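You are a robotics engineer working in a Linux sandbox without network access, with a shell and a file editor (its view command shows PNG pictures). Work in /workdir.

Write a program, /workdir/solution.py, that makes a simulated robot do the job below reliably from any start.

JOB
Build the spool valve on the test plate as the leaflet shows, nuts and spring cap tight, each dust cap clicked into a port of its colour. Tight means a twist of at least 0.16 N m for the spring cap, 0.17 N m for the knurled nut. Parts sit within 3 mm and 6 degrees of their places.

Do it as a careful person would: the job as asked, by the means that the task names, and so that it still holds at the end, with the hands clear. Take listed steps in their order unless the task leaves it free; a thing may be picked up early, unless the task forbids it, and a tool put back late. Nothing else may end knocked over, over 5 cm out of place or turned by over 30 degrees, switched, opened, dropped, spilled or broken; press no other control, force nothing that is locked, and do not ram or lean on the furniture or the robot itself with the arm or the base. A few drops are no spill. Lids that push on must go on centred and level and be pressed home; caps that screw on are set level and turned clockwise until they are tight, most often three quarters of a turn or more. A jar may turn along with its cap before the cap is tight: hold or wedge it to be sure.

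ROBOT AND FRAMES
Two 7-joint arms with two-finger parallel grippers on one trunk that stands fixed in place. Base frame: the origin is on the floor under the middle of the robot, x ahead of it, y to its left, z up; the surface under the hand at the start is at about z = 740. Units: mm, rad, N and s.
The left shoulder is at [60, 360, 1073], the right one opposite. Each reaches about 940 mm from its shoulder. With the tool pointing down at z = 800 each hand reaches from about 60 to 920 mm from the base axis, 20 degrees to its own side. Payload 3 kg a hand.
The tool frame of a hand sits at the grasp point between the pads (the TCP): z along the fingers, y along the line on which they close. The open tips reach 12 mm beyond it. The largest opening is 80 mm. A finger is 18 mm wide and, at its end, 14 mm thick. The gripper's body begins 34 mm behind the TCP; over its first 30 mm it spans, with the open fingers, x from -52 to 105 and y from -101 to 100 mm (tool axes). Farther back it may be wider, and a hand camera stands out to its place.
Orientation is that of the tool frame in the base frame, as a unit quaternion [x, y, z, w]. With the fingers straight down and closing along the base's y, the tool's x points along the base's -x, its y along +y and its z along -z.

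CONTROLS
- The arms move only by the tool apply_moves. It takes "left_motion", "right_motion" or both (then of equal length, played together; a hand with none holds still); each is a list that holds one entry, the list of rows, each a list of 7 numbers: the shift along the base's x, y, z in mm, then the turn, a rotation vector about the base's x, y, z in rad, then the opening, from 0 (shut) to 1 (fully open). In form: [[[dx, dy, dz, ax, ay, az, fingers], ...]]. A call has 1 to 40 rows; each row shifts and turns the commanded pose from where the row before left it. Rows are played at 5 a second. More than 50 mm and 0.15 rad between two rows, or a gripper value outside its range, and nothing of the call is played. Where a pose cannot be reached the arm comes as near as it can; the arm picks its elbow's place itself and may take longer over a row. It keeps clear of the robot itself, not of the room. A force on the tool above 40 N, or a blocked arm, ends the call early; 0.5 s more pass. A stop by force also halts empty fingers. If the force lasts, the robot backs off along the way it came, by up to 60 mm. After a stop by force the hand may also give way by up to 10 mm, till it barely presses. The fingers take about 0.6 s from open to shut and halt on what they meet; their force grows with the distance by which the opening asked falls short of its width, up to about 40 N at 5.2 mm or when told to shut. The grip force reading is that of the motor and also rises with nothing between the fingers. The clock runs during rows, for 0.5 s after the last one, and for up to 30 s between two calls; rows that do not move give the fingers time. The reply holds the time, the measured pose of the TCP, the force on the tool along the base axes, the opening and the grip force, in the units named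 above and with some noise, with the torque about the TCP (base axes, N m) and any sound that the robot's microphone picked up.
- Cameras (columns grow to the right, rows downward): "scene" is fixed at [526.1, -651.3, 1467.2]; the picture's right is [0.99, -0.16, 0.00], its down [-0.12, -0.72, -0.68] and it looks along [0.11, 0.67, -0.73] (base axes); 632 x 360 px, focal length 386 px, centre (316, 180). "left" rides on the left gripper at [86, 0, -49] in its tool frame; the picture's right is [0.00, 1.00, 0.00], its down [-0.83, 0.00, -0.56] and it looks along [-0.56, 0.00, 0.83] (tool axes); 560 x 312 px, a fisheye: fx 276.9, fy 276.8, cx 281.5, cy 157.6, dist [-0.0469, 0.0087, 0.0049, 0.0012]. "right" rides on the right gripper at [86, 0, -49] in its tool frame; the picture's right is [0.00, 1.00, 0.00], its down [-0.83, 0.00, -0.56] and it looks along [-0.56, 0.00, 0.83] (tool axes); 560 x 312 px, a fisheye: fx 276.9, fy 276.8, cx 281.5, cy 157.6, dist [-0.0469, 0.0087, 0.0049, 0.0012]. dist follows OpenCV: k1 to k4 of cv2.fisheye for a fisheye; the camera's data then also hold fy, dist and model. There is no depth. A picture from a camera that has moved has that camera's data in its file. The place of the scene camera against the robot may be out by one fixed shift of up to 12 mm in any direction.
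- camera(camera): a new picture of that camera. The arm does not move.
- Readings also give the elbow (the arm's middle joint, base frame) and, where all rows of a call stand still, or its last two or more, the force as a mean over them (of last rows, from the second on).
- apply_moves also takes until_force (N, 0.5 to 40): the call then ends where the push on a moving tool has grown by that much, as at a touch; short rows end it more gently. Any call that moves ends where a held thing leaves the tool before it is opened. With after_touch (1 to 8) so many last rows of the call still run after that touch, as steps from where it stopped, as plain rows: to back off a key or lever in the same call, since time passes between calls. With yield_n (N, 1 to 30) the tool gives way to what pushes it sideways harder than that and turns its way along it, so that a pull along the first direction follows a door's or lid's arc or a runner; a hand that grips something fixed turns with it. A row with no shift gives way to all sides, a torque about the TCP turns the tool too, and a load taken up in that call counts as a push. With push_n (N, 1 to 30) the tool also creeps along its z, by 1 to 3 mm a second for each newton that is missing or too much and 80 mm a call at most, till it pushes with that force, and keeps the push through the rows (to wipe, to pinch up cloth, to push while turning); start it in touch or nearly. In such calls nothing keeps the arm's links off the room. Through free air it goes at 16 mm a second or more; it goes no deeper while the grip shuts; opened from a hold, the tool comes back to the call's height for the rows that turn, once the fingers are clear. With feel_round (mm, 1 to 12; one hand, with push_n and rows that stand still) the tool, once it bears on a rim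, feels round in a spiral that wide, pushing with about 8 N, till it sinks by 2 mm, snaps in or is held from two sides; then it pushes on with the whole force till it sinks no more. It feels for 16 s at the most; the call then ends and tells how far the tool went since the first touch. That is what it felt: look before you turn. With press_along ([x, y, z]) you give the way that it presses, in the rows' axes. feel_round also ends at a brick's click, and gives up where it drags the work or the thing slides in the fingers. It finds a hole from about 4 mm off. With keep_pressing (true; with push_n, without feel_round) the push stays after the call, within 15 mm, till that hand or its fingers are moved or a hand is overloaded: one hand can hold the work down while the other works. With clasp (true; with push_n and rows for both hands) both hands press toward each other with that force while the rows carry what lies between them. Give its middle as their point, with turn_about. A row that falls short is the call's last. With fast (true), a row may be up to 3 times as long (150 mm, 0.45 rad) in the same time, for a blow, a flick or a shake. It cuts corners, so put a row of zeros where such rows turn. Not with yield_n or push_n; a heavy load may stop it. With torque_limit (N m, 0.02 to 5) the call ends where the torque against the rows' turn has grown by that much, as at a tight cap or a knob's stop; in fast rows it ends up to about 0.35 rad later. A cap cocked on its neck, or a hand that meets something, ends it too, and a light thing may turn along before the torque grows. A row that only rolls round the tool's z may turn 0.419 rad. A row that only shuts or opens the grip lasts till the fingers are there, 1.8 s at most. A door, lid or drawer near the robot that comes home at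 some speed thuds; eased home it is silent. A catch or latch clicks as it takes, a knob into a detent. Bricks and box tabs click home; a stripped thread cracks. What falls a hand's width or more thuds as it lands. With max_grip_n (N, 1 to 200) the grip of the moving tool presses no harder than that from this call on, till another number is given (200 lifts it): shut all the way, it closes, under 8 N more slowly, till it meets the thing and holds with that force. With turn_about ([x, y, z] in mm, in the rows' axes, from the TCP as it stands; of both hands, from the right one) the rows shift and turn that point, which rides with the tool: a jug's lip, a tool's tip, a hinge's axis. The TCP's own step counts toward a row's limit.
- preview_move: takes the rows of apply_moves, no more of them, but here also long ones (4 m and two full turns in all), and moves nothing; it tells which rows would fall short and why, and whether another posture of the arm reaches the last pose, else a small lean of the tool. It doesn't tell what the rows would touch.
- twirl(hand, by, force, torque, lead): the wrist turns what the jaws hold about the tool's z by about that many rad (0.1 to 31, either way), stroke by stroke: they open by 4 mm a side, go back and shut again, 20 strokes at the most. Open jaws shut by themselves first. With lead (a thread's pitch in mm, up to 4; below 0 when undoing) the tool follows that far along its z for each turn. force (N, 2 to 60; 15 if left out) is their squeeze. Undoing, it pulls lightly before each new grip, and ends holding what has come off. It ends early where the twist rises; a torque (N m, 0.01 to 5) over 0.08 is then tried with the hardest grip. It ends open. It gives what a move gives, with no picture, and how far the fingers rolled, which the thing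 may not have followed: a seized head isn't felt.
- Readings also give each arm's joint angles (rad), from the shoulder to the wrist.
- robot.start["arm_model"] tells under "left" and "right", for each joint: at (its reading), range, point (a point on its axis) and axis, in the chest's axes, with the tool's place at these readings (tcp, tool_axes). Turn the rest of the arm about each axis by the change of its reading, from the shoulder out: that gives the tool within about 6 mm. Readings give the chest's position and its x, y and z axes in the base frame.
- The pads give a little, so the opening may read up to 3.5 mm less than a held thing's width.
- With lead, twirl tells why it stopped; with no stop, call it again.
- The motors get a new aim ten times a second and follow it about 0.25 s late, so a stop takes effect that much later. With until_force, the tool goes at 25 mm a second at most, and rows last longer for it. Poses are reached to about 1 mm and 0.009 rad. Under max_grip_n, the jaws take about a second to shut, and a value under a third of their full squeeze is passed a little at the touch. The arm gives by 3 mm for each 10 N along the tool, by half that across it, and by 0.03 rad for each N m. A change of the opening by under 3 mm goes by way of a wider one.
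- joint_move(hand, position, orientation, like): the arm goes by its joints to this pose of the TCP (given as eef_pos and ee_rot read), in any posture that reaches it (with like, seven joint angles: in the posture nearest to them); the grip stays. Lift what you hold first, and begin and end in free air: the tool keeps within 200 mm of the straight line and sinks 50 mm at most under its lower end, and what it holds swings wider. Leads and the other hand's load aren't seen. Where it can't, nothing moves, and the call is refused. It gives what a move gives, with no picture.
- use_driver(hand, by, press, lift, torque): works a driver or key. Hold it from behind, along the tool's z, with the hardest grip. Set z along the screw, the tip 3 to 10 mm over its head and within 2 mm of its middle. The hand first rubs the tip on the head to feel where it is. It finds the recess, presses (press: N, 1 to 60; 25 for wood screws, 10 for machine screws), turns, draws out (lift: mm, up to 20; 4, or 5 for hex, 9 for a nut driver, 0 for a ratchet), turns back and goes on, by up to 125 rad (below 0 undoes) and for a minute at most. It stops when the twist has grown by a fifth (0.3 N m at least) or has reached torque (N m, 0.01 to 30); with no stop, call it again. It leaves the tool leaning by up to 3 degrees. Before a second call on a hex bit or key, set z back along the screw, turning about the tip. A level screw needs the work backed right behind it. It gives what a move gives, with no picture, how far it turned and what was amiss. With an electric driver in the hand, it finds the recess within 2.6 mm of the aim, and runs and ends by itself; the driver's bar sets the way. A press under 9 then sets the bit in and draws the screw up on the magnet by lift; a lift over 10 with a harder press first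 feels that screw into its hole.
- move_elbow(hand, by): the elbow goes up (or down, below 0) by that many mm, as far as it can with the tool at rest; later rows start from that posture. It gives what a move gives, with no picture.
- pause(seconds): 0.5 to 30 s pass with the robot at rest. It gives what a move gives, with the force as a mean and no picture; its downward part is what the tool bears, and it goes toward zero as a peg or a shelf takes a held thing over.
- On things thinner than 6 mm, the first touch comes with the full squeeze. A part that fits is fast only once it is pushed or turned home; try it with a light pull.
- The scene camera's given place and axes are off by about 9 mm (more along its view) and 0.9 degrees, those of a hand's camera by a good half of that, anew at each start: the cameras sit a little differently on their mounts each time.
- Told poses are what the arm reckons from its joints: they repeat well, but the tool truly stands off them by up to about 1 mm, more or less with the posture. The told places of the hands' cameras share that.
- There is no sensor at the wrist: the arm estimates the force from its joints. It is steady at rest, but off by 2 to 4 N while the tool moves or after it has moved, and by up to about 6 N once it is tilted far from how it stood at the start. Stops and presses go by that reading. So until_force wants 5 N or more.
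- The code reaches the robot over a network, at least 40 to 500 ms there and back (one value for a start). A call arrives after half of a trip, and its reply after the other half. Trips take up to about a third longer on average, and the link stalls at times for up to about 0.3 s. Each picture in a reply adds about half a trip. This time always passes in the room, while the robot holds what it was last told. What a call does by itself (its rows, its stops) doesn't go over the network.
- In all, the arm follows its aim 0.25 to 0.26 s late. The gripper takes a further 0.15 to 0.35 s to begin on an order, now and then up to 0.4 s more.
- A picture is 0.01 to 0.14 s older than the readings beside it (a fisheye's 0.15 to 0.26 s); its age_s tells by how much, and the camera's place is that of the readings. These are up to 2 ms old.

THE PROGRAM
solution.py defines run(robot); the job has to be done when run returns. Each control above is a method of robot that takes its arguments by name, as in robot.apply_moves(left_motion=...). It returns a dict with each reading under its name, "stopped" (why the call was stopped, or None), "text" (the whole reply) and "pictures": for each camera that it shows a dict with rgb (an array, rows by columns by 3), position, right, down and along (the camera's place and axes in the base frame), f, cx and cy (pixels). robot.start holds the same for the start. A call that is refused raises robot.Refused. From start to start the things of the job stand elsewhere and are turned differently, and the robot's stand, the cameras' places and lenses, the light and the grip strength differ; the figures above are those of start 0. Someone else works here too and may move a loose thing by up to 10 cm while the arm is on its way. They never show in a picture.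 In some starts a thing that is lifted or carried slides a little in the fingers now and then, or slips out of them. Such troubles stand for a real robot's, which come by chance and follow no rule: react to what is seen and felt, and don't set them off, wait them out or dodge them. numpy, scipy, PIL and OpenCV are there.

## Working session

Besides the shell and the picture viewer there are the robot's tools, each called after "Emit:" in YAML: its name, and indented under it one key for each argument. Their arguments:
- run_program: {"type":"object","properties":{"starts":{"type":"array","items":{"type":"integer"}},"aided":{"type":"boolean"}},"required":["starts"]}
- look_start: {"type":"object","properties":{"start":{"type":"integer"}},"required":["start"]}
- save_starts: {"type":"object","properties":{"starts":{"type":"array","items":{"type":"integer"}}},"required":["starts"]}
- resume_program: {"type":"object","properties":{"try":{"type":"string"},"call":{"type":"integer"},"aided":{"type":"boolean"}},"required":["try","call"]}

Start 0 reads:
t: 0.0
left_eef_pos: [599.4, 259.2, 992.8]
left_ee_rot: [-0.001, 1.0, 0.0, 0.0]
left_ft_force: [0.0, 0.0, 0.0]
left_torque: [0.0, 0.0, 0.0]
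left_grip_width: 80.0
left_finger_force: 0.1
left_joint angles: [0.091, 0.094, 0.096, 2.164, -0.012, 0.883, 0.194]
left_elbow: [170.0, 342.1, 1379.8]
right_eef_pos: [487.9, -183.1, 1075.6]
right_ee_rot: [-0.001, 1.0, 0.0, 0.0]
right_ft_force: [0.0, 0.0, 0.0]
right_torque: [0.0, 0.0, 0.0]
right_grip_width: 80.0
right_finger_force: 0.1
right_joint angles: [0.227, -0.258, 0.155, 2.34, 0.045, 1.058, 0.354]
right_elbow: [55.1, -348.1, 1399.0]
chest position: [-0.1, 0.1, 1073.1]
chest axes: [[1.0, 0.0004, 0.0], [-0.0004, 1.0, 0.0], [0.0, 0.0, 1.0]]
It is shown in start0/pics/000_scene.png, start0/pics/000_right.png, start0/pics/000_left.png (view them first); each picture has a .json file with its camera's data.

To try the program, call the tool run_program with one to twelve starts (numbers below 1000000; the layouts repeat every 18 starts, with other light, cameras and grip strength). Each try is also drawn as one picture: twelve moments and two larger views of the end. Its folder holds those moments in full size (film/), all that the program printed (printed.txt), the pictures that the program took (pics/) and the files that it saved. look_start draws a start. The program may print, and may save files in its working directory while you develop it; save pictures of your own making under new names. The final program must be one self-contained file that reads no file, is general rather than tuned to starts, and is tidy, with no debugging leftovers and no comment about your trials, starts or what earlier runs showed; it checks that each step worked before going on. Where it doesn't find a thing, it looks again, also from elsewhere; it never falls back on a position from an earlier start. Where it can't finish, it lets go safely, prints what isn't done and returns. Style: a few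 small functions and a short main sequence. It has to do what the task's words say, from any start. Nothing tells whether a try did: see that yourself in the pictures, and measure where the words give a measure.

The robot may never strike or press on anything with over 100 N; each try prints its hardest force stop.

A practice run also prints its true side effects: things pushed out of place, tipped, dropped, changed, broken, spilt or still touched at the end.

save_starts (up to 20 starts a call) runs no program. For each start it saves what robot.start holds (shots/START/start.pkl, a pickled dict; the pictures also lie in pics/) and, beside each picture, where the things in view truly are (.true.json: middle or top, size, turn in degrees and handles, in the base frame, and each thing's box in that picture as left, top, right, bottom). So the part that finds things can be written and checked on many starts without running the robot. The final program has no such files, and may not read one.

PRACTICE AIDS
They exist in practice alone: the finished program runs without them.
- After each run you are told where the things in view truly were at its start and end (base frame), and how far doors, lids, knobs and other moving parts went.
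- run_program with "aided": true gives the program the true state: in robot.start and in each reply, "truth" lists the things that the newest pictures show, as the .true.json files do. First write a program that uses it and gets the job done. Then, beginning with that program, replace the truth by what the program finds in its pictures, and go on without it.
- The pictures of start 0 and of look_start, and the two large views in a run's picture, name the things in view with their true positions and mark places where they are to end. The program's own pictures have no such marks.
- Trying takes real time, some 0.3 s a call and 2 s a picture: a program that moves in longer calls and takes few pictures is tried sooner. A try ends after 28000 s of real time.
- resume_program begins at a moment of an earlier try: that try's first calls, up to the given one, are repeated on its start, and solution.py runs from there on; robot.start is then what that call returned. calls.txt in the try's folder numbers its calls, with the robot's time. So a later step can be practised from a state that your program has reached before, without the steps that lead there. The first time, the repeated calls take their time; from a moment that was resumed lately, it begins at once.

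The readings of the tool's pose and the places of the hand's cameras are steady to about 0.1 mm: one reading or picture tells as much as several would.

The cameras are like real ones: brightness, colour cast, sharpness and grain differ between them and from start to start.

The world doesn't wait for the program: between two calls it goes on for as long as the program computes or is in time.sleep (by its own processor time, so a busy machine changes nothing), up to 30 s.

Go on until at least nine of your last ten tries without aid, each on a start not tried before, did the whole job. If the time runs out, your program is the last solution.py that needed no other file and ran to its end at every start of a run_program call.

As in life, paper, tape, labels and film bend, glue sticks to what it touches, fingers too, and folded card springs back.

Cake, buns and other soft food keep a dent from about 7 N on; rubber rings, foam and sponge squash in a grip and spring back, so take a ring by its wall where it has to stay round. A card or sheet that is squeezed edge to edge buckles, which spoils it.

```bash
cd /workdir; ls -laR . | head -50; cat start0/pics/*.json
```

```text
.:
total 16
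drwxr-xr-x  4 agent agent 4096 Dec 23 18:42 .
drwxr-xr-x 22 root  root  4096 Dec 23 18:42 ..
drwxr-xr-x  2 agent agent 4096 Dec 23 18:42 pics
drwxr-xr-x  3 agent agent 4096 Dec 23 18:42 start0

./pics:
total 8
drwxr-xr-x 2 agent agent 4096 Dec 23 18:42 .
drwxr-xr-x 4 agent agent 4096 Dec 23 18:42 ..

./start0:
total 12
drwxr-xr-x 3 agent agent 4096 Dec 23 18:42 .
drwxr-xr-x 4 agent agent 4096 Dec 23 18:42 ..
drwxr-xr-x 2 agent agent 4096 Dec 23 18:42 pics

./start0/pics:
total 896
drwxr-xr-x 2 agent agent   4096 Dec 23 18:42 .
drwxr-xr-x 3 agent agent   4096 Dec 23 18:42 ..
-rw-r--r-- 1 agent agent    270 Jan  1  1970 000_left.json
-rw-r--r-- 1 agent agent 263310 Jan  1  1970 000_left.png
-rw-r--r-- 1 agent agent    272 Jan  1  1970 000_right.json
-rw-r--r-- 1 agent agent 271883 Jan  1  1970 000_right.png
-rw-r--r-- 1 agent agent    197 Jan  1  1970 000_scene.json
-rw-r--r-- 1 agent agent 355267 Jan  1  1970 000_scene.png
{"position": [512.7, 259.6, 1042.2], "right": [0.0001, 1.0, -0.0013], "down": [0.8266, 0.0007, 0.5628], "along": [0.5628, -0.0011, -0.8266], "f": 276.9, "cx": 281.5, "cy": 157.6, "fy": 276.8, "dist": [-0.0469, 0.0087, 0.0049, 0.0012], "model": "fisheye", "age_s": 0.213}{"position": [401.4, -183.7, 1124.7], "right": [0.0007, 1.0, -0.0009], "down": [0.8266, -0.0001, 0.5627], "along": [0.5627, -0.0012, -0.8266], "f": 276.9, "cx": 281.5, "cy": 157.6, "fy": 276.8, "dist": [-0.0469, 0.0087, 0.0049, 0.0012], "model": "fisheye", "age_s": 0.217}{"position": [526.1, -651.3, 1467.2], "right": [0.9874, -0.1583, 0.0], "down": [-0.1158, -0.7223, -0.6818], "along": [0.1079, 0.6732, -0.7315], "f": 385.5, "cx": 316.0, "cy": 180.0, "age_s": 0.019}
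```

View /workdir/start0/pics/000_scene.png

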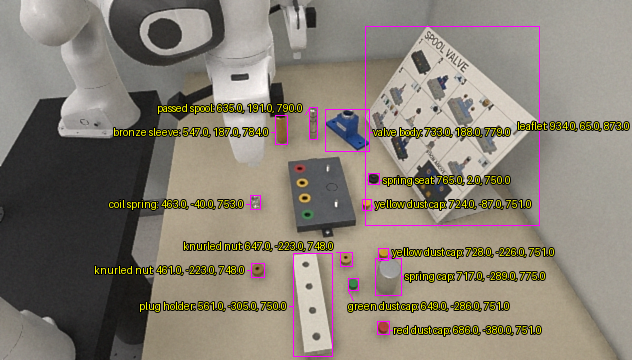

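View /workdir/start0/pics/000_right.png

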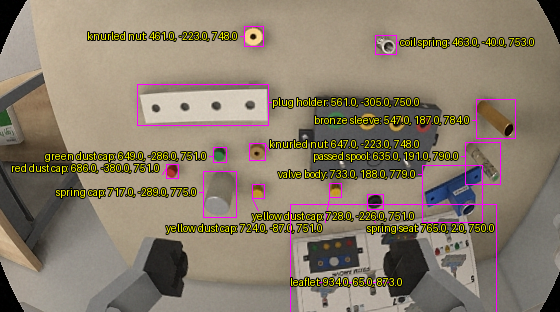

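View /workdir/start0/pics/000_left.png

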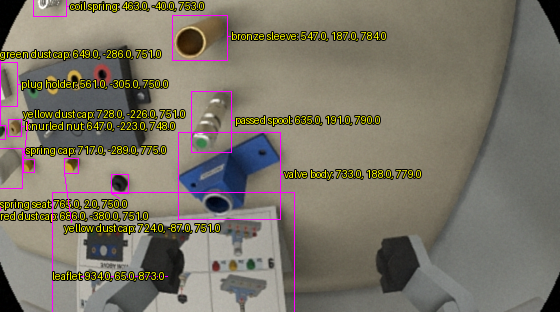

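Emit:
save_starts:
  starts: [0,1,2,3,4,5,6,7,8,9,10,11,12,13,14,15,16,17]

```text
shots/0: start.pkl, pics/000_scene.true.json, pics/000_right.true.json, pics/000_left.true.json
shots/1: start.pkl, pics/000_scene.true.json, pics/000_right.true.json, pics/000_left.true.json
shots/2: start.pkl, pics/000_scene.true.json, pics/000_right.true.json, pics/000_left.true.json
shots/3: start.pkl, pics/000_scene.true.json, pics/000_right.true.json, pics/000_left.true.json
shots/4: start.pkl, pics/000_scene.true.json, pics/000_right.true.json, pics/000_left.true.json
shots/5: start.pkl, pics/000_scene.true.json, pics/000_right.true.json, pics/000_left.true.json
shots/6: start.pkl, pics/000_scene.true.json, pics/000_right.true.json, pics/000_left.true.json
shots/7: start.pkl, pics/000_scene.true.json, pics/000_right.true.json, pics/000_left.true.json
shots/8: start.pkl, pics/000_scene.true.json, pics/000_right.true.json, pics/000_left.true.json
shots/9: start.pkl, pics/000_scene.true.json, pics/000_right.true.json, pics/000_left.true.json
shots/10: start.pkl, pics/000_scene.true.json, pics/000_right.true.json, pics/000_left.true.json
shots/11: start.pkl, pics/000_scene.true.json, pics/000_right.true.json, pics/000_left.true.json
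shots/12: start.pkl, pics/000_scene.true.json, pics/000_right.true.json, pics/000_left.true.json
shots/13: start.pkl, pics/000_scene.true.json, pics/000_right.true.json, pics/000_left.true.json
shots/14: start.pkl, pics/000_scene.true.json, pics/000_right.true.json, pics/000_left.true.json
shots/15: start.pkl, pics/000_scene.true.json, pics/000_right.true.json, pics/000_left.true.json
shots/16: start.pkl, pics/000_scene.true.json, pics/000_right.true.json, pics/000_left.true.json
shots/17: start.pkl, pics/000_scene.true.json, pics/000_right.true.json, pics/000_left.true.json
```

```bash
cd /workdir; ls -R shots | head -40; nproc; free -g; python3 -c "import numpy, scipy, cv2, PIL; print(numpy.__version__, scipy.__version__, cv2.__version__, PIL.__version__)"; pip list 2>/dev/null
```

```text
shots:
0
1
10
11
12
13
14
15
16
17
2
3
4
5
6
7
8
9

shots/0:
pics
start.pkl

shots/0/pics:
000_left.json
000_left.png
000_left.true.json
000_right.json
000_right.png
000_right.true.json
000_scene.json
000_scene.png
000_scene.true.json

shots/1:
pics
start.pkl

shots/1/pics:
2
               total        used        free      shared  buff/cache   available
Mem:               3           0           3           0           0           3
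Swap:              0           0           0
2.3.5 1.16.1 4.12.0 12.3.0
```

```bash
cd /workdir; cat shots/0/pics/000_scene.true.json; echo; python3 -c "
import pickle
d=pickle.load(open('shots/0/start.pkl','rb'))
for k,v in d.items():
    if k=='pictures':
        for c,p in v.items(): print(c,{a:(b.shape if hasattr(b,'shape') and a=='rgb' else b) for a,b in p.items()})
    else: print(k,repr(v))
"
```

```text
{"time_s": 0.0, "things": [{"name": "valve body", "centre": [733.0, 188.0, 779.0], "size": [144.0, 44.0, 78.0], "yaw": 119.0, "tilt": 0, "foot_top_z": [740.0, 818.0], "box": [325, 109, 369, 151]}, {"name": "bronze sleeve", "centre": [547.0, 187.0, 784.0], "size": [28.0, 28.0, 88.0], "yaw": 90.0, "tilt": 0, "foot_top_z": [740.0, 828.0], "box": [275, 115, 287, 144]}, {"name": "passed spool", "centre": [635.0, 191.0, 790.0], "size": [22.0, 22.0, 100.0], "yaw": -74.0, "tilt": 0, "foot_top_z": [740.0, 840.0], "box": [309, 107, 317, 139]}, {"name": "spring seat", "centre": [765.0, 2.0, 750.0], "size": [29.0, 29.0, 19.0], "yaw": 171.0, "tilt": 0, "foot_top_z": [740.0, 759.0], "box": [368, 173, 379, 184]}, {"name": "coil spring", "centre": [463.0, -40.0, 753.0], "size": [20.0, 20.0, 26.0], "yaw": -114.0, "tilt": 0, "foot_top_z": [740.0, 766.0], "box": [250, 195, 260, 209]}, {"name": "spring cap", "centre": [717.0, -289.0, 775.0], "size": [44.0, 44.0, 69.0], "yaw": -52.0, "tilt": 0, "foot_top_z": [740.0, 809.0], "box": [375, 258, 401, 295]}, {"name": "knurled nut", "centre": [647.0, -223.0, 748.0], "size": [25.0, 25.0, 16.0], "yaw": 160.0, "tilt": 0, "foot_top_z": [740.0, 756.0], "box": [340, 252, 352, 266]}, {"name": "knurled nut", "centre": [461.0, -223.0, 748.0], "size": [25.0, 25.0, 16.0], "yaw": 9.0, "tilt": 0, "foot_top_z": [740.0, 756.0], "box": [251, 263, 264, 277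]}, {"name": "red dust cap", "centre": [686.0, -380.0, 751.0], "size": [20.0, 20.0, 22.0], "yaw": -99.0, "tilt": 0, "foot_top_z": [740.0, 762.0], "box": [377, 321, 389, 334]}, {"name": "yellow dust cap", "centre": [724.0, -87.0, 751.0], "size": [20.0, 20.0, 22.0], "yaw": -162.0, "tilt": 0, "foot_top_z": [740.0, 762.0], "box": [362, 199, 371, 210]}, {"name": "yellow dust cap", "centre": [728.0, -226.0, 751.0], "size": [20.0, 20.0, 22.0], "yaw": 34.0, "tilt": 0, "foot_top_z": [740.0, 762.0], "box": [378, 248, 388, 260]}, {"name": "green dust cap", "centre": [649.0, -286.0, 751.0], "size": [20.0, 20.0, 22.0], "yaw": -171.0, "tilt": 0, "foot_top_z": [740.0, 762.0], "box": [348, 278, 358, 290]}, {"name": "plug holder", "centre": [561.0, -305.0, 750.0], "size": [200.0, 50.0, 20.0], "yaw": -90.0, "tilt": 0, "foot_top_z": [740.0, 760.0], "box": [293, 253, 332, 356]}, {"name": "leaflet", "centre": [934.0, 65.0, 873.0], "size": [420.0, 193.0, 265.0], "yaw": -80.0, "tilt": 0, "foot_top_z": [740.0, 1005.0], "box": [365, 26, 539, 225]}]}
stopped None
text 't: 0.0\nleft_eef_pos: [599.4, 259.2, 992.8]\nleft_ee_rot: [-0.001, 1.0, 0.0, 0.0]\nleft_ft_force: [0.0, 0.0, 0.0]\nleft_torque: [0.0, 0.0, 0.0]\nleft_grip_width: 80.0\nleft_finger_force: 0.1\nleft_joint angles: [0.091, 0.094, 0.096, 2.164, -0.012, 0.883, 0.194]\nleft_elbow: [170.0, 342.1, 1379.8]\nright_eef_pos: [487.9, -183.1, 1075.6]\nright_ee_rot: [-0.001, 1.0, 0.0, 0.0]\nright_ft_force: [0.0, 0.0, 0.0]\nright_torque: [0.0, 0.0, 0.0]\nright_grip_width: 80.0\nright_finger_force: 0.1\nright_joint angles: [0.227, -0.258, 0.155, 2.34, 0.045, 1.058, 0.354]\nright_elbow: [55.1, -348.1, 1399.0]\nchest position: [-0.1, 0.1, 1073.1]\nchest axes: [[1.0, 0.0004, 0.0], [-0.0004, 1.0, 0.0], [0.0, 0.0, 1.0]]'
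t 0.0
left_eef_pos [599.4, 259.2, 992.8]
left_ee_rot [-0.001, 1.0, 0.0, 0.0]
left_ft_force [0.0, 0.0, 0.0]
left_torque [0.0, 0.0, 0.0]
left_grip_width 80.0
left_finger_force 0.1
left_joint angles [0.091, 0.094, 0.096, 2.164, -0.012, 0.883, 0.194]
left_elbow [170.0, 342.1, 1379.8]
right_eef_pos [487.9, -183.1, 1075.6]
right_ee_rot [-0.001, 1.0, 0.0, 0.0]
right_ft_force [0.0, 0.0, 0.0]
right_torque [0.0, 0.0, 0.0]
right_grip_width 80.0
right_finger_force 0.1
right_joint angles [0.227, -0.258, 0.155, 2.34, 0.045, 1.058, 0.354]
right_elbow [55.1, -348.1, 1399.0]
chest position [-0.1, 0.1, 1073.1]
chest axes [[1.0, 0.0004, 0.0], [-0.0004, 1.0, 0.0], [0.0, 0.0, 1.0]]
scene {'position': array([ 526.1, -651.3, 1467.2]), 'right': array([ 0.9874, -0.1583,  0.    ]), 'down': array([-0.1158, -0.7223, -0.6818]), 'along': array([ 0.1079,  0.6732, -0.7315]), 'f': 385.5, 'cx': 316.0, 'cy': 180.0, 'age_s': 0.019, 'rgb': (360, 632, 3)}
right {'position': array([ 401.4, -183.7, 1124.7]), 'right': array([ 7.e-04,  1.e+00, -9.e-04]), 'down': array([ 8.266e-01, -1.000e-04,  5.627e-01]), 'along': array([ 0.5627, -0.0012, -0.8266]), 'f': 276.9, 'cx': 281.5, 'cy': 157.6, 'fy': 276.8, 'dist': array([-0.0469,  0.0087,  0.0049,  0.0012]), 'model': 'fisheye', 'age_s': 0.217, 'rgb': (312, 560, 3)}
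left {'position': array([ 512.7,  259.6, 1042.2]), 'right': array([ 1.0e-04,  1.0e+00, -1.3e-03]), 'down': array([8.266e-01, 7.000e-04, 5.628e-01]), 'along': array([ 0.5628, -0.0011, -0.8266]), 'f': 276.9, 'cx': 281.5, 'cy': 157.6, 'fy': 276.8, 'dist': array([-0.0469,  0.0087,  0.0049,  0.0012]), 'model': 'fisheye', 'age_s': 0.213, 'rgb': (312, 560, 3)}
arm_model {'left': {'at': [0.09058, 0.09425, 0.09599, 2.16491, -0.01134, 0.88261, 0.19443], 'range': [[-2.86234, 2.86234], [-1.72788, 1.72788], [-2.86234, 2.86234], [0.10472, 3.03687], [-2.86234, 2.86234], [-0.57596, 3.12414], [-3.64774, 2.07694]], 'point': [[60.0, 360.0, 0.0], [60.0, 360.0, 0.0], [89.6, 357.3, 314.6], [170.3, 342.0, 306.9], [513.0, 275.9, 126.8], [513.0, 275.9, 126.8], [599.4, 258.9, 19.9]], 'axis': [[0.0, 0.0, -1.0], [0.0904, 0.9959, 0.0], [-0.0937, 0.0085, -0.9956], [0.1851, 0.9827, -0.009], [-0.7582, 0.1486, 0.6349], [0.1922, 0.9814, -0.0002], [-0.0004, 0.0003, 1.0]], 'slides': [False, False, False, False, False, False, False], 'tcp': [599.5, 258.9, -80.1], 'tool_axes': [[-1.0, -0.0011, -0.0004], [-0.0011, 1.0, -0.0003], [0.0004, -0.0003, -1.0]]}, 'right': {'at': [0.22759, -0.25918, 0.15516, 2.34049, 0.04573, 1.05767, 0.35465], 'range': [[-2.86234, 2.86234], [-1.72788, 1.72788], [-2.86234, 2.86234], [0.10472, 3.03687], [-2.86234, 2.86234], [-0.57596, 3.12414], [-3.64774, 2.07694]], 'point': [[60.0, -360.0, 0.0], [60.0, -360.0, 0.0], [-18.9, -378.3, 305.5], [55.0, -348.1, 326.3], [405.3, -214.1, 209.6], [405.3, -214.1, 209.6], [487.8, -183.4, 102.6]], 'axis': [[0.0, 0.0, 1.0], [-0.2257, 0.9742, 0.0], [-0.2496, -0.0578, 0.9666], [-0.3685, 0.9288, -0.0396], [0.8168, 0.3031, -0.4909], [-0.3478, 0.9376, 0.0002], [0.0, 0.0003, -1.0]], 'slides': [False, False, False, False, False, False, False], 'tcp': [487.8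, -183.4, 2.6], 'tool_axes': [[-1.0, -0.0005, 0.0], [-0.0005, 1.0, 0.0003], [0.0, 0.0003, -1.0]]}}
```

```bash
cd /workdir; python3 -c "
from PIL import Image
for name,r in (('a',range(0,9)),('b',range(9,18))):
    W=Image.new('RGB',(632*3,360*3))
    for i,s in enumerate(r):
        W.paste(Image.open(f'shots/{s}/pics/000_scene.png'),(632*(i%3),360*(i//3)))
    W.save(f'pics/scenes_{name}.png')
"
```

```text
(no output)
```

View /workdir/pics/scenes_a.png

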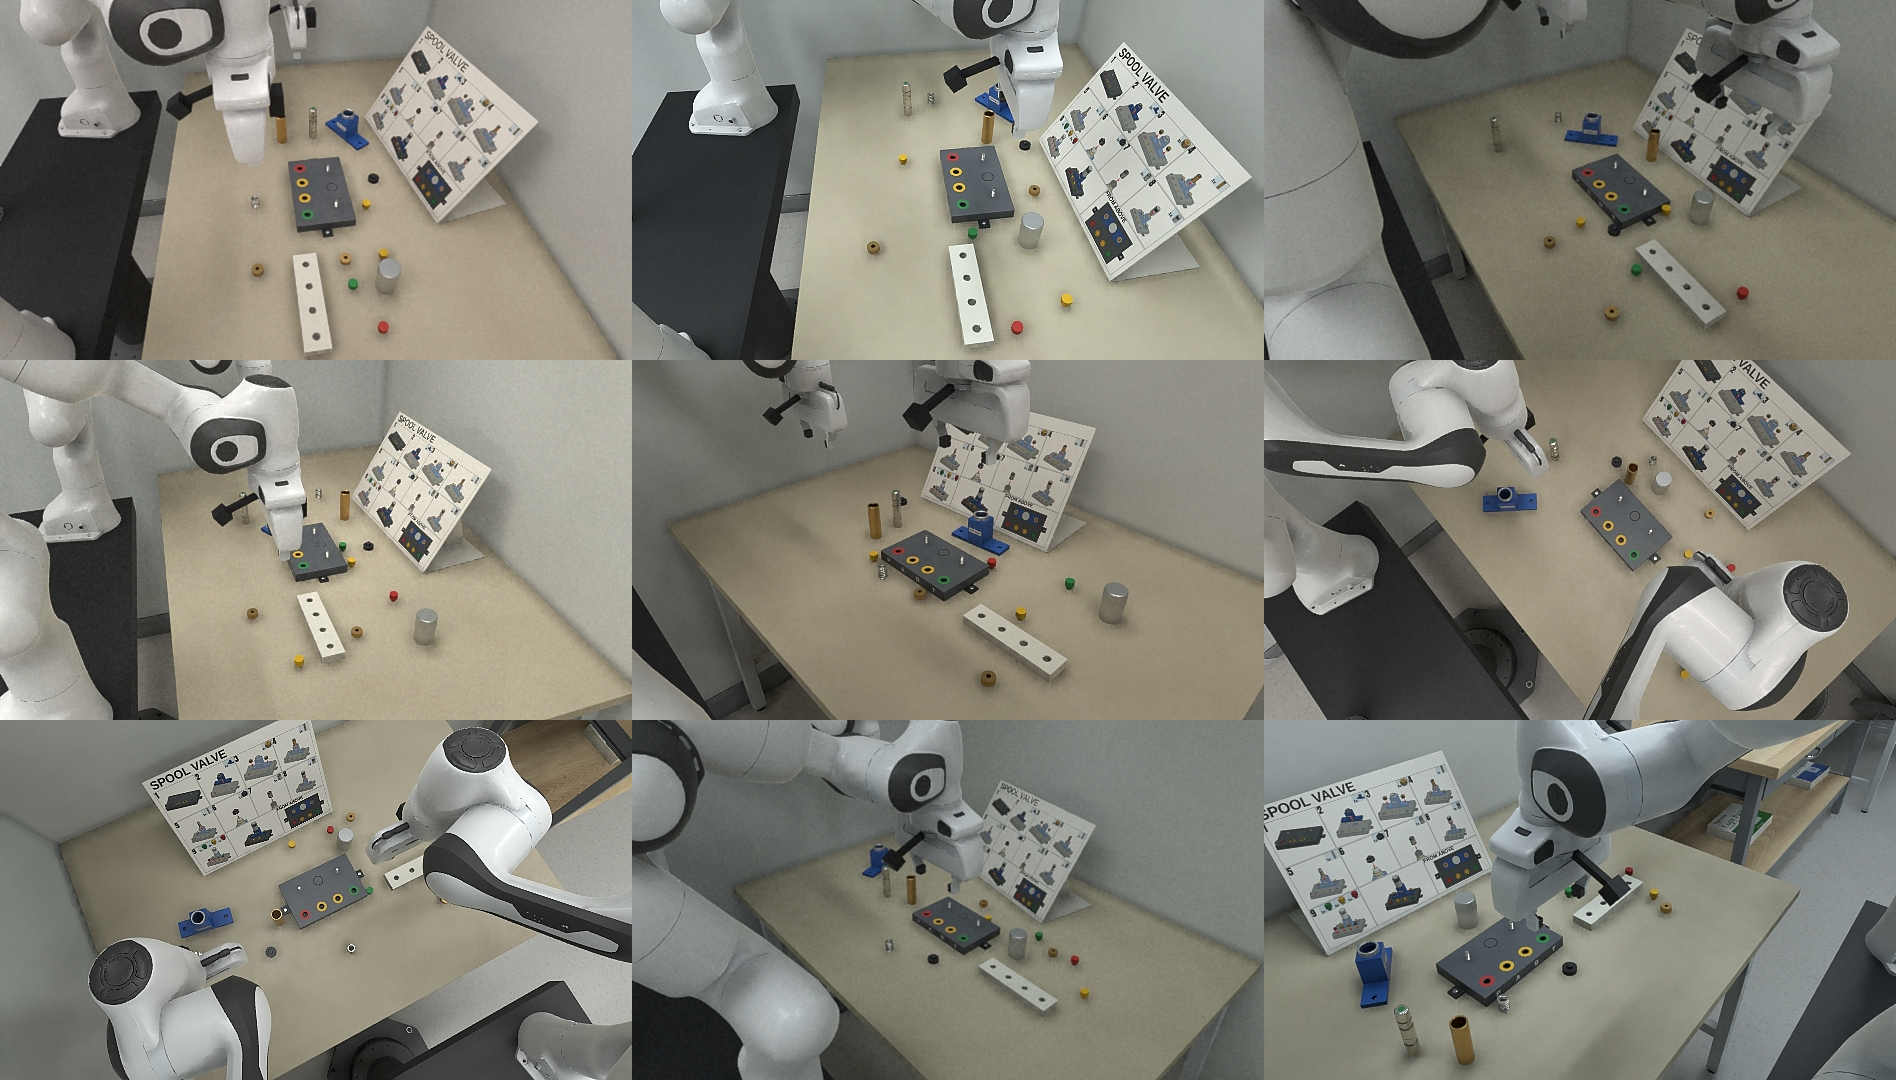

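View /workdir/pics/scenes_b.png

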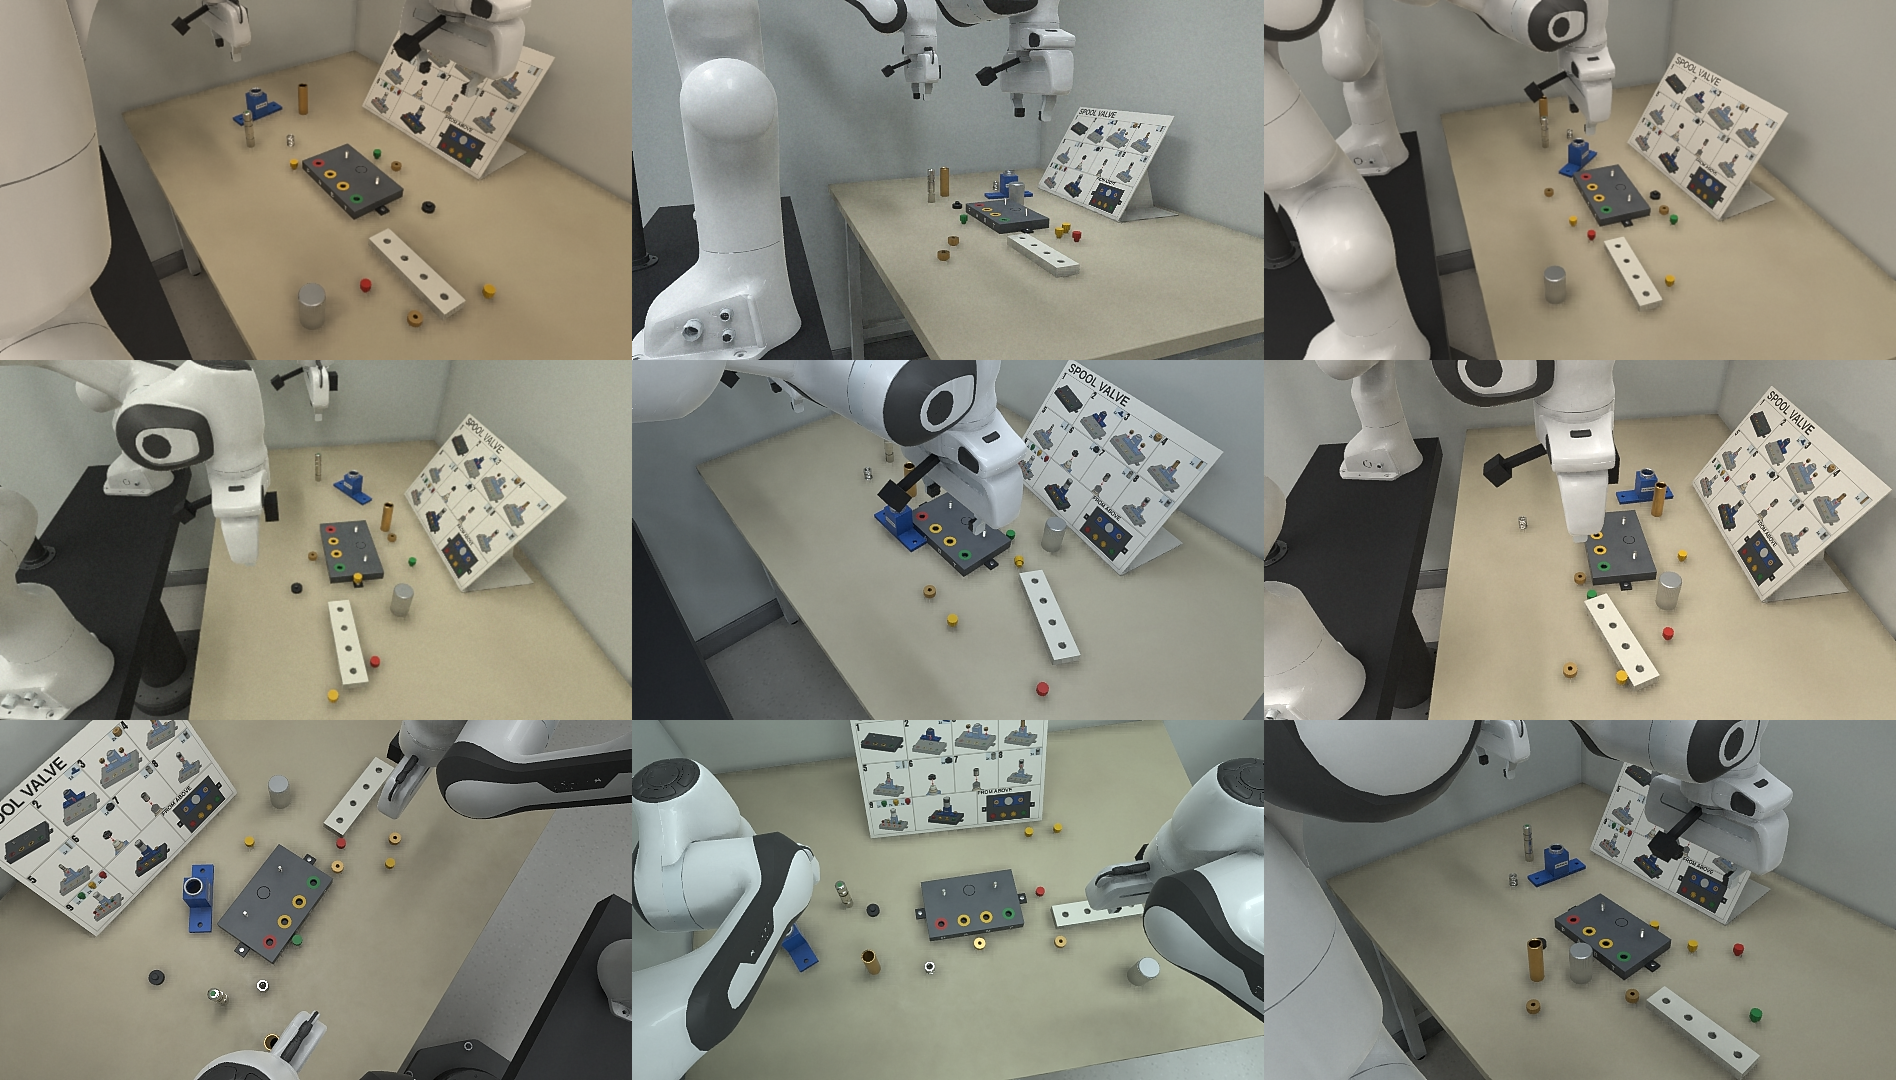

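```bash
cd /workdir; python3 -c "
import json,pickle,collections
T=collections.defaultdict(dict)
for s in range(18):
    seen={}
    for c in ('scene','left','right'):
        for t in json.load(open(f'shots/{s}/pics/000_{c}.true.json'))['things']:
            seen[(t['name'],tuple(t['centre']))]=t
    d=pickle.load(open(f'shots/{s}/start.pkl','rb'))
    print(s,'L',d['left_eef_pos'],'R',d['right_eef_pos'],d['left_ee_rot'],d['right_ee_rot'],d['chest position'],d['chest axes'][0], len(seen))
    for (n,c),t in seen.items(): T[n].setdefault(s,[]).append((tuple(int(x) for x in c),int(t['yaw']),t['tilt'],tuple(int(x) for x in t['size'])))
for n in T:
    print(n)
    print('  ',' | '.join(f'{s}:'+';'.join(f'{c[0]},{c[1]},{c[2]} {y}'+(f' tilt{tl}' if tl else '') for c,y,tl,sz in v) for s,v in T[n].items()), set(x[3] for v in T[n].values() for x in v))
"
```

```text
0 L [599.4, 259.2, 992.8] R [487.9, -183.1, 1075.6] [-0.001, 1.0, 0.0, 0.0] [-0.001, 1.0, 0.0, 0.0] [-0.1, 0.1, 1073.1] [1.0, 0.0004, 0.0] 14
1 L [603.9, 349.6, 1008.5] R [640.1, -107.6, 1047.3] [0.0, 1.0, 0.0, 0.0] [0.001, 1.0, 0.0, 0.0] [-0.0, -0.0, 1073.0] [1.0, 0.0, 0.0] 14
2 L [562.0, 158.1, 1088.6] R [630.7, -297.7, 1090.5] [0.001, 1.0, 0.0, 0.0] [0.0, 1.0, 0.0, 0.0] [0.0, 0.0, 1073.0] [1.0, 0.0, 0.0] 13
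3 L [544.2, 235.6, 1037.1] R [473.5, -285.8, 1018.8] [-0.001, 1.0, 0.0, 0.0] [0.0, 1.0, 0.0, 0.0] [0.1, -0.2, 1073.1] [1.0, 0.0004, 0.0] 13
4 L [580.6, 243.5, 992.8] R [586.1, -202.3, 1092.0] [-0.001, 1.0, 0.0, 0.0] [0.0, 1.0, 0.0, 0.001] [-0.0, 0.1, 1073.0] [1.0, 0.0004, 0.0] 13
5 L [530.8, 191.9, 1053.5] R [610.5, -290.0, 1090.9] [0.001, 1.0, 0.001, 0.0] [-0.001, 1.0, 0.0, 0.001] [-0.1, 0.1, 1073.1] [1.0, 0.0004, 0.0] 13
6 L [554.4, 295.3, 1042.3] R [602.6, -174.6, 1075.1] [0.001, 1.0, 0.0, 0.0] [0.0, 1.0, 0.0, 0.0] [-0.1, 0.1, 1073.0] [1.0, 0.0004, 0.0] 13
7 L [590.5, 183.9, 1076.9] R [427.6, -289.7, 1080.5] [-0.001, 1.0, 0.0, 0.0] [0.0, 1.0, 0.0, 0.0] [-0.1, 0.0, 1072.9] [1.0, 0.0004, 0.0] 13
8 L [478.6, 220.9, 998.6] R [679.7, -124.7, 1043.1] [0.0, 1.0, 0.001, 0.0] [0.0, 1.0, 0.0, 0.0] [-0.0, 0.1, 1072.9] [1.0, 0.0, 0.0] 13
9 L [474.0, 309.2, 996.5] R [647.8, -165.8, 1075.4] [0.0, 1.0, 0.0, 0.0] [0.0, 1.0, 0.0, 0.0] [-0.1, -0.0, 1073.0] [1.0, 0.0004, 0.0] 13
10 L [514.5, 228.5, 1054.7] R [565.6, -281.6, 1039.5] [0.0, 1.0, 0.0, 0.0] [0.0, 1.0, 0.0, 0.0] [0.1, -0.1, 1073.0] [1.0, 0.0004, 0.0] 13
11 L [568.0, 212.7, 1069.7] R [490.9, -175.1, 1073.4] [-0.001, 1.0, 0.0, 0.0] [-0.001, 1.0, 0.0, 0.0] [-0.0, 0.0, 1072.9] [1.0, 0.0004, 0.0] 13
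12 L [605.9, 128.3, 1061.9] R [440.1, -305.8, 1016.8] [-0.001, 1.0, 0.0, 0.0] [-0.001, 1.0, 0.0, -0.001] [-0.2, -0.1, 1072.9] [1.0, 0.0004, 0.0] 13
13 L [518.4, 203.3, 1031.1] R [547.4, -269.6, 1063.1] [0.001, 1.0, 0.0, 0.001] [0.0, 1.0, 0.0, 0.001] [-0.1, -0.0, 1073.1] [1.0, 0.0, 0.0] 13
14 L [536.3, 193.4, 1020.5] R [500.2, -337.9, 1072.9] [0.0, 1.0, 0.0, 0.0] [0.0, 1.0, 0.0, 0.0] [0.0, -0.0, 1073.0] [1.0, 0.0, 0.0] 13
15 L [508.7, 185.5, 1060.8] R [594.8, -323.5, 998.4] [0.0, 1.0, 0.0, 0.0] [0.0, 1.0, 0.0, 0.0] [-0.0, 0.1, 1073.0] [1.0, 0.0004, 0.0] 13
16 L [607.7, 328.0, 1065.1] R [491.6, -242.7, 1092.2] [0.0, 1.0, 0.0, 0.0] [0.0, 1.0, 0.0, 0.0] [0.1, -0.1, 1073.0] [1.0, 0.0, 0.0] 13
17 L [567.4, 214.3, 1045.3] R [567.8, -299.9, 1058.0] [0.0, 1.0, 0.0, 0.0] [0.0, 1.0, 0.0, 0.0] [0.0, -0.3, 1073.0] [1.0, 0.0, 0.0] 13
valve body
   0:733,188,779 119 | 1:741,303,779 -55 | 2:685,189,779 -43 | 3:591,190,779 30 | 4:822,-30,779 -83 | 5:475,217,779 143 | 6:737,297,779 81 | 7:715,339,779 20 | 8:815,353,779 142 | 9:577,411,779 8 | 10:797,244,779 172 | 11:594,146,779 40 | 12:735,199,779 121 | 13:629,11,779 -89 | 14:734,106,779 -177 | 15:854,-3,779 -54 | 16:652,368,779 26 | 17:687,178,779 -8 {(144, 44, 78)}
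bronze sleeve
   0:547,187,784 90 | 1:681,172,784 171 | 2:770,35,784 6 | 3:770,164,784 68 | 4:654,164,784 -4 | 5:765,59,784 -172 | 6:652,115,784 71 | 7:660,98,784 -116 | 8:552,366,784 -111 | 9:693,350,784 54 | 10:616,326,784 106 | 11:566,422,784 106 | 12:794,6,784 21 | 13:723,96,784 -31 | 14:747,33,784 158 | 15:560,143,784 58 | 16:562,201,784 142 | 17:436,-66,784 -167 {(28, 28, 88)}
passed spool
   0:635,191,790 -74 | 1:487,309,790 -115 | 2:445,274,790 -114 | 3:484,228,790 -60 | 4:725,168,790 -115 | 5:653,240,790 -79 | 6:651,337,790 -93 | 7:627,176,790 -122 | 8:629,409,790 -127 | 9:492,282,790 -123 | 10:552,266,790 -111 | 11:529,271,790 -122 | 12:633,294,790 -121 | 13:759,242,790 -96 | 14:562,153,790 -109 | 15:691,135,790 -105 | 16:722,244,790 -109 | 17:674,275,790 -89 {(22, 22, 100)}
spring seat
   0:765,2,750 171 | 1:773,137,750 -170 | 2:538,-131,750 -31 | 3:780,-1,750 -128 | 4:812,257,750 38 | 5:772,120,750 30 | 6:584,172,750 85 | 7:532,-150,750 93 | 8:548,112,750 -107 | 9:708,-144,750 -117 | 10:599,175,750 -99 | 11:734,-68,750 -66 | 12:519,-193,750 -44 | 13:870,271,750 127 | 14:630,179,750 6 | 15:824,175,750 129 | 16:695,190,750 -87 | 17:493,0,750 95 {(29, 29, 19)}
coil spring
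   0:463,-40,753 -114 | 1:557,359,753 -40 | 2:654,320,753 -125 | 3:734,311,753 116 | 4:567,21,753 -30 | 5:848,58,753 158 | 6:495,-23,753 27 | 7:478,-40,753 63 | 8:578,256,753 -170 | 9:581,228,753 93 | 10:801,343,753 126 | 11:616,298,753 157 | 12:425,192,753 -135 | 13:675,216,753 -79 | 14:414,25,753 137 | 15:642,71,753 10 | 16:540,84,753 -63 | 17:580,214,753 -50 {(20, 20, 26)}
spring cap
   0:717,-289,775 -52 | 1:703,-149,775 -166 | 2:721,-195,775 -6 | 3:766,-351,775 -121 | 4:805,-389,775 -128 | 5:811,-9,775 148 | 6:772,-150,775 -10 | 7:707,-271,775 -105 | 8:806,139,775 -130 | 9:356,-233,775 -7 | 10:761,126,775 128 | 11:389,-311,775 82 | 12:751,-283,775 152 | 13:864,-237,775 61 | 14:694,-247,775 18 | 15:855,-279,775 8 | 16:455,-350,775 -20 | 17:500,-120,775 -9 {(44, 44, 69)}
knurled nut
   0:647,-223,748 160;461,-223,748 9 | 1:752,-22,748 -160;387,-133,748 -140 | 2:401,-95,748 42;414,-300,748 71 | 3:632,-300,748 -150;428,-175,748 -82 | 4:514,-335,748 -87;577,-90,748 -33 | 5:860,-151,748 170;502,-314,748 119 | 6:836,-207,748 -35;498,-324,748 85 | 7:805,-55,748 -27;774,-334,748 -34 | 8:500,-164,748 103;759,-154,748 -51 | 9:742,0,748 -37;495,-331,748 91 | 10:424,-191,748 -66;475,-114,748 -16 | 11:472,29,748 165;726,-135,748 -62 | 12:570,-91,748 14;800,-44,748 177 | 13:571,-176,748 107;844,-112,748 45 | 14:484,-382,748 -48;528,-169,748 -52 | 15:598,-337,748 177;662,-215,748 -136 | 16:553,-205,748 -99;577,-31,748 5 | 17:380,-126,748 -73;530,-227,748 -90 {(25, 25, 16)}
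red dust cap
   0:686,-380,751 -99 | 1:631,-336,751 -180 | 2:643,-391,751 -15 | 3:755,-219,751 -122 | 4:760,-123,751 176 | 5:799,-290,751 113 | 6:825,-133,751 -8 | 7:785,-392,751 115 | 8:640,-225,751 171 | 9:465,-237,751 -74 | 10:741,-195,751 179 | 11:519,-170,751 146 | 12:659,-414,751 -108 | 13:592,-459,751 -121 | 14:672,-332,751 -7 | 15:685,-262,751 26 | 16:676,-189,751 -67 | 17:775,-287,751 -119 {(20, 20, 22)}
yellow dust cap
   0:724,-87,751 -162;728,-226,751 34 | 1:462,113,751 -88;733,-297,751 -90 | 2:666,-147,751 -139;483,-82,751 -87 | 3:707,-65,751 99;490,-345,751 161 | 4:587,80,751 110;674,-274,751 -179 | 5:740,-193,751 -106;530,-402,751 -33 | 6:834,-13,751 73;744,-243,751 -10 | 7:704,-477,751 82;752,-125,751 -169 | 8:837,-28,751 -18;545,-186,751 -71 | 9:537,135,751 167;637,-362,751 37 | 10:719,-158,751 82;755,-132,751 9 | 11:494,-108,751 100;626,-359,751 -136 | 12:669,-195,760 -156;564,-473,751 -86 | 13:766,-233,750 139 tilt90;561,-259,751 105 | 14:760,-135,751 89;569,-410,751 35 | 15:845,-156,751 121;576,-282,751 44 | 16:834,-271,751 -79;834,-200,751 36 | 17:703,-127,751 -179;715,-219,751 138 {(20, 20, 22)}
green dust cap
   0:649,-286,751 -171 | 1:590,-127,751 -81 | 2:508,-247,751 140 | 3:709,9,751 -127 | 4:823,-284,751 -149 | 5:658,-446,751 148 | 6:613,-146,751 -44 | 7:797,-269,751 -31 | 8:700,-70,751 71 | 9:732,60,751 -123 | 10:557,25,751 155 | 11:729,-181,751 178 | 12:824,-148,751 173 | 13:805,-167,751 -28 | 14:545,-223,751 69 | 15:640,-40,751 39 | 16:618,-460,751 103 | 17:656,-403,751 -78 {(20, 20, 22)}
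plug holder
   0:561,-305,750 -90 | 1:561,-255,750 -90 | 2:561,-305,750 -90 | 3:561,-255,750 -90 | 4:611,-305,750 -90 | 5:611,-305,750 -90 | 6:611,-305,750 -90 | 7:611,-355,750 -90 | 8:611,-105,750 -90 | 9:561,-255,750 -90 | 10:611,-255,750 -90 | 11:561,-305,750 -90 | 12:611,-355,750 -90 | 13:714,-359,750 -118 | 14:580,-328,750 -73 | 15:715,-378,750 -91 | 16:611,-305,750 -90 | 17:561,-355,750 -90 {(200, 50, 20)}
leaflet
   0:934,65,873 -80 | 1:919,-51,873 -88 {(420, 193, 265)}
```

Emit:
look_start:
  start: 8

```text
t: 0.0
left_eef_pos: [478.6, 220.9, 998.6]
left_ee_rot: [0.0, 1.0, 0.001, 0.0]
left_ft_force: [0.0, 0.0, 0.0]
left_torque: [0.0, 0.0, 0.0]
left_grip_width: 80.0
left_finger_force: 0.0
left_joint angles: [0.19, -0.222, 0.129, 2.519, 0.037, 0.845, 0.293]
left_elbow: [68.0, 348.0, 1399.1]
right_eef_pos: [679.7, -124.7, 1043.1]
right_ee_rot: [0.0, 1.0, 0.0, 0.0]
right_ft_force: [0.0, 0.0, 0.0]
right_torque: [0.0, 0.0, 0.0]
right_grip_width: 80.0
right_finger_force: 0.1
right_joint angles: [0.297, 0.374, 0.077, 1.634, -0.03, 1.136, 0.382]
right_elbow: [241.9, -297.9, 1337.0]
chest position: [-0.0, 0.1, 1072.9]
chest axes: [[1.0, 0.0, 0.0], [0.0, 1.0, 0.0], [0.0, 0.0, 1.0]]
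pictures: runs/002_start8/pics/000_scene.png, runs/002_start8/pics/000_right.png, runs/002_start8/pics/000_left.png
```

View /workdir/runs/002_start8/pics/000_scene.png

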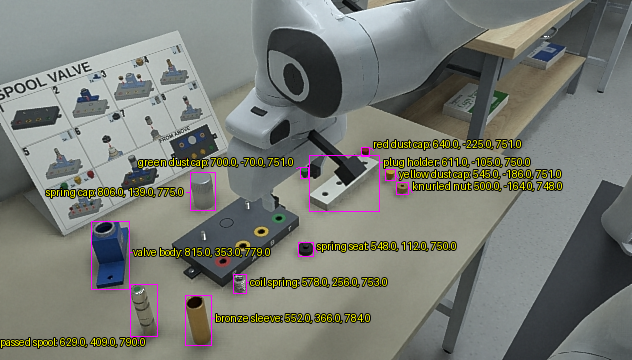

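```bash
cd /workdir; python3 -c "
from PIL import Image
for c in ('left','right'):
    W=Image.new('RGB',(560*3,312*4))
    for i,s in enumerate(range(12)):
        W.paste(Image.open(f'shots/{s}/pics/000_{c}.png'),(560*(i%3),312*(i//3)))
    W.save(f'pics/hand_{c}.png')
"
```

```text
(no output)
```

View /workdir/pics/hand_right.png

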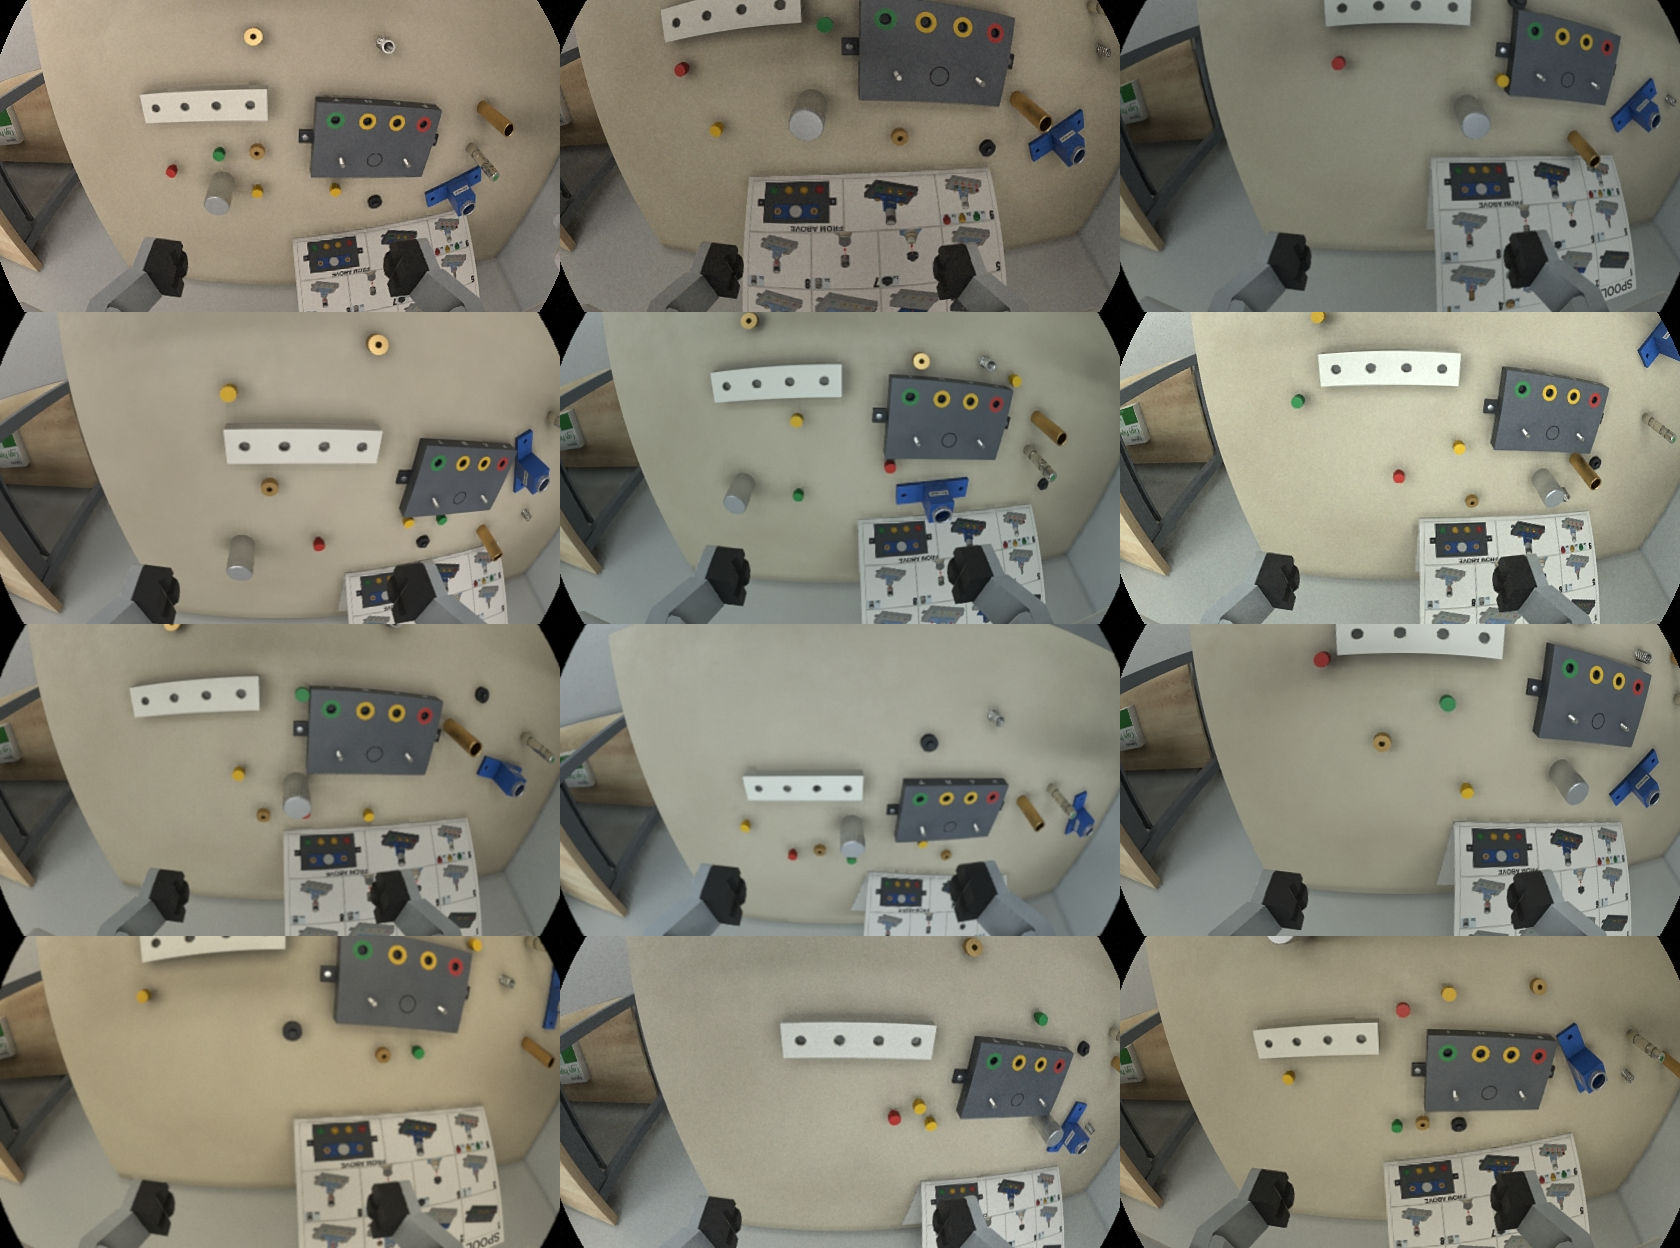

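```bash
mkdir -p /workdir/dev; cd /workdir; cat > dev/base.py <<'EOF'
import numpy as np, cv2
from scipy.spatial.transform import Rotation as Rot
DOWN = Rot.from_quat([0, 1, 0, 0])
class Rig:
    def __init__(s, robot):
        s.robot = robot; s.r = robot.start
    def pos(s, h): return np.array(s.r[h + '_eef_pos'], float)
    def rot(s, h): return Rot.from_quat(s.r[h + '_ee_rot'])
    def rows(s, h, p, R, g, step=45, turn=0.14):
        d = np.array(p, float) - s.pos(h); w = (R * s.rot(h).inv()).as_rotvec()
        n = int(max(1, np.ceil(np.linalg.norm(d) / step), np.ceil(np.linalg.norm(w) / turn)))
        return [list(d / n) + list(w / n) + [g]] * n
    def go(s, h, p, R, g=1, step=45, **kw):
        rows = s.rows(h, p, R, g, step)
        for i in range(0, len(rows), 40):
            s.r = s.robot.apply_moves(**{h + '_motion': [rows[i:i + 40]]}, **kw)
        print('go', h, np.round(p, 1), '->', s.pos(h), 'stop', s.r['stopped'], list(s.r.get('pictures', {})))
        return s.r
    def cam_to(s, h, cpos, R):
        return s.go(h, np.array(cpos) - R.apply([86, 0, -49]), R)
def down(yaw=0, pitch=0):
    return Rot.from_euler('z', yaw, degrees=True) * Rot.from_euler('y', -pitch, degrees=True) * DOWN
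EOF
cat > dev/e1.py <<'EOF'
def run(robot):
    g = Rig(robot)
    print(robot.start.keys())
    print(robot.start.get('truth'))
    g.go('right', [450, -350, 1080], down())
    yaw = 10
    Rz = Rot.from_euler('z', yaw, degrees=True)
    c = np.array([934, 65, 873.])
    n = Rz.apply([-0.81, 0, 0.59]); u = Rz.apply([0.59, 0, 0.81]); l = Rz.apply([0, 1, 0])
    R = down(yaw, 20)
    g.cam_to('left', c + n * 300, R)
    r = robot.camera(camera='left')
    print(r['text'])
    for b in (75, -5, -85):
        for a in (150, 50, -50, -150):
            g.cam_to('left', c + n * 135 + u * b + l * a, R)
            r = robot.camera(camera='left')
    print(g.r['text'])
EOF
cat dev/base.py dev/e1.py > solution.py
```

```text
(no output)
```

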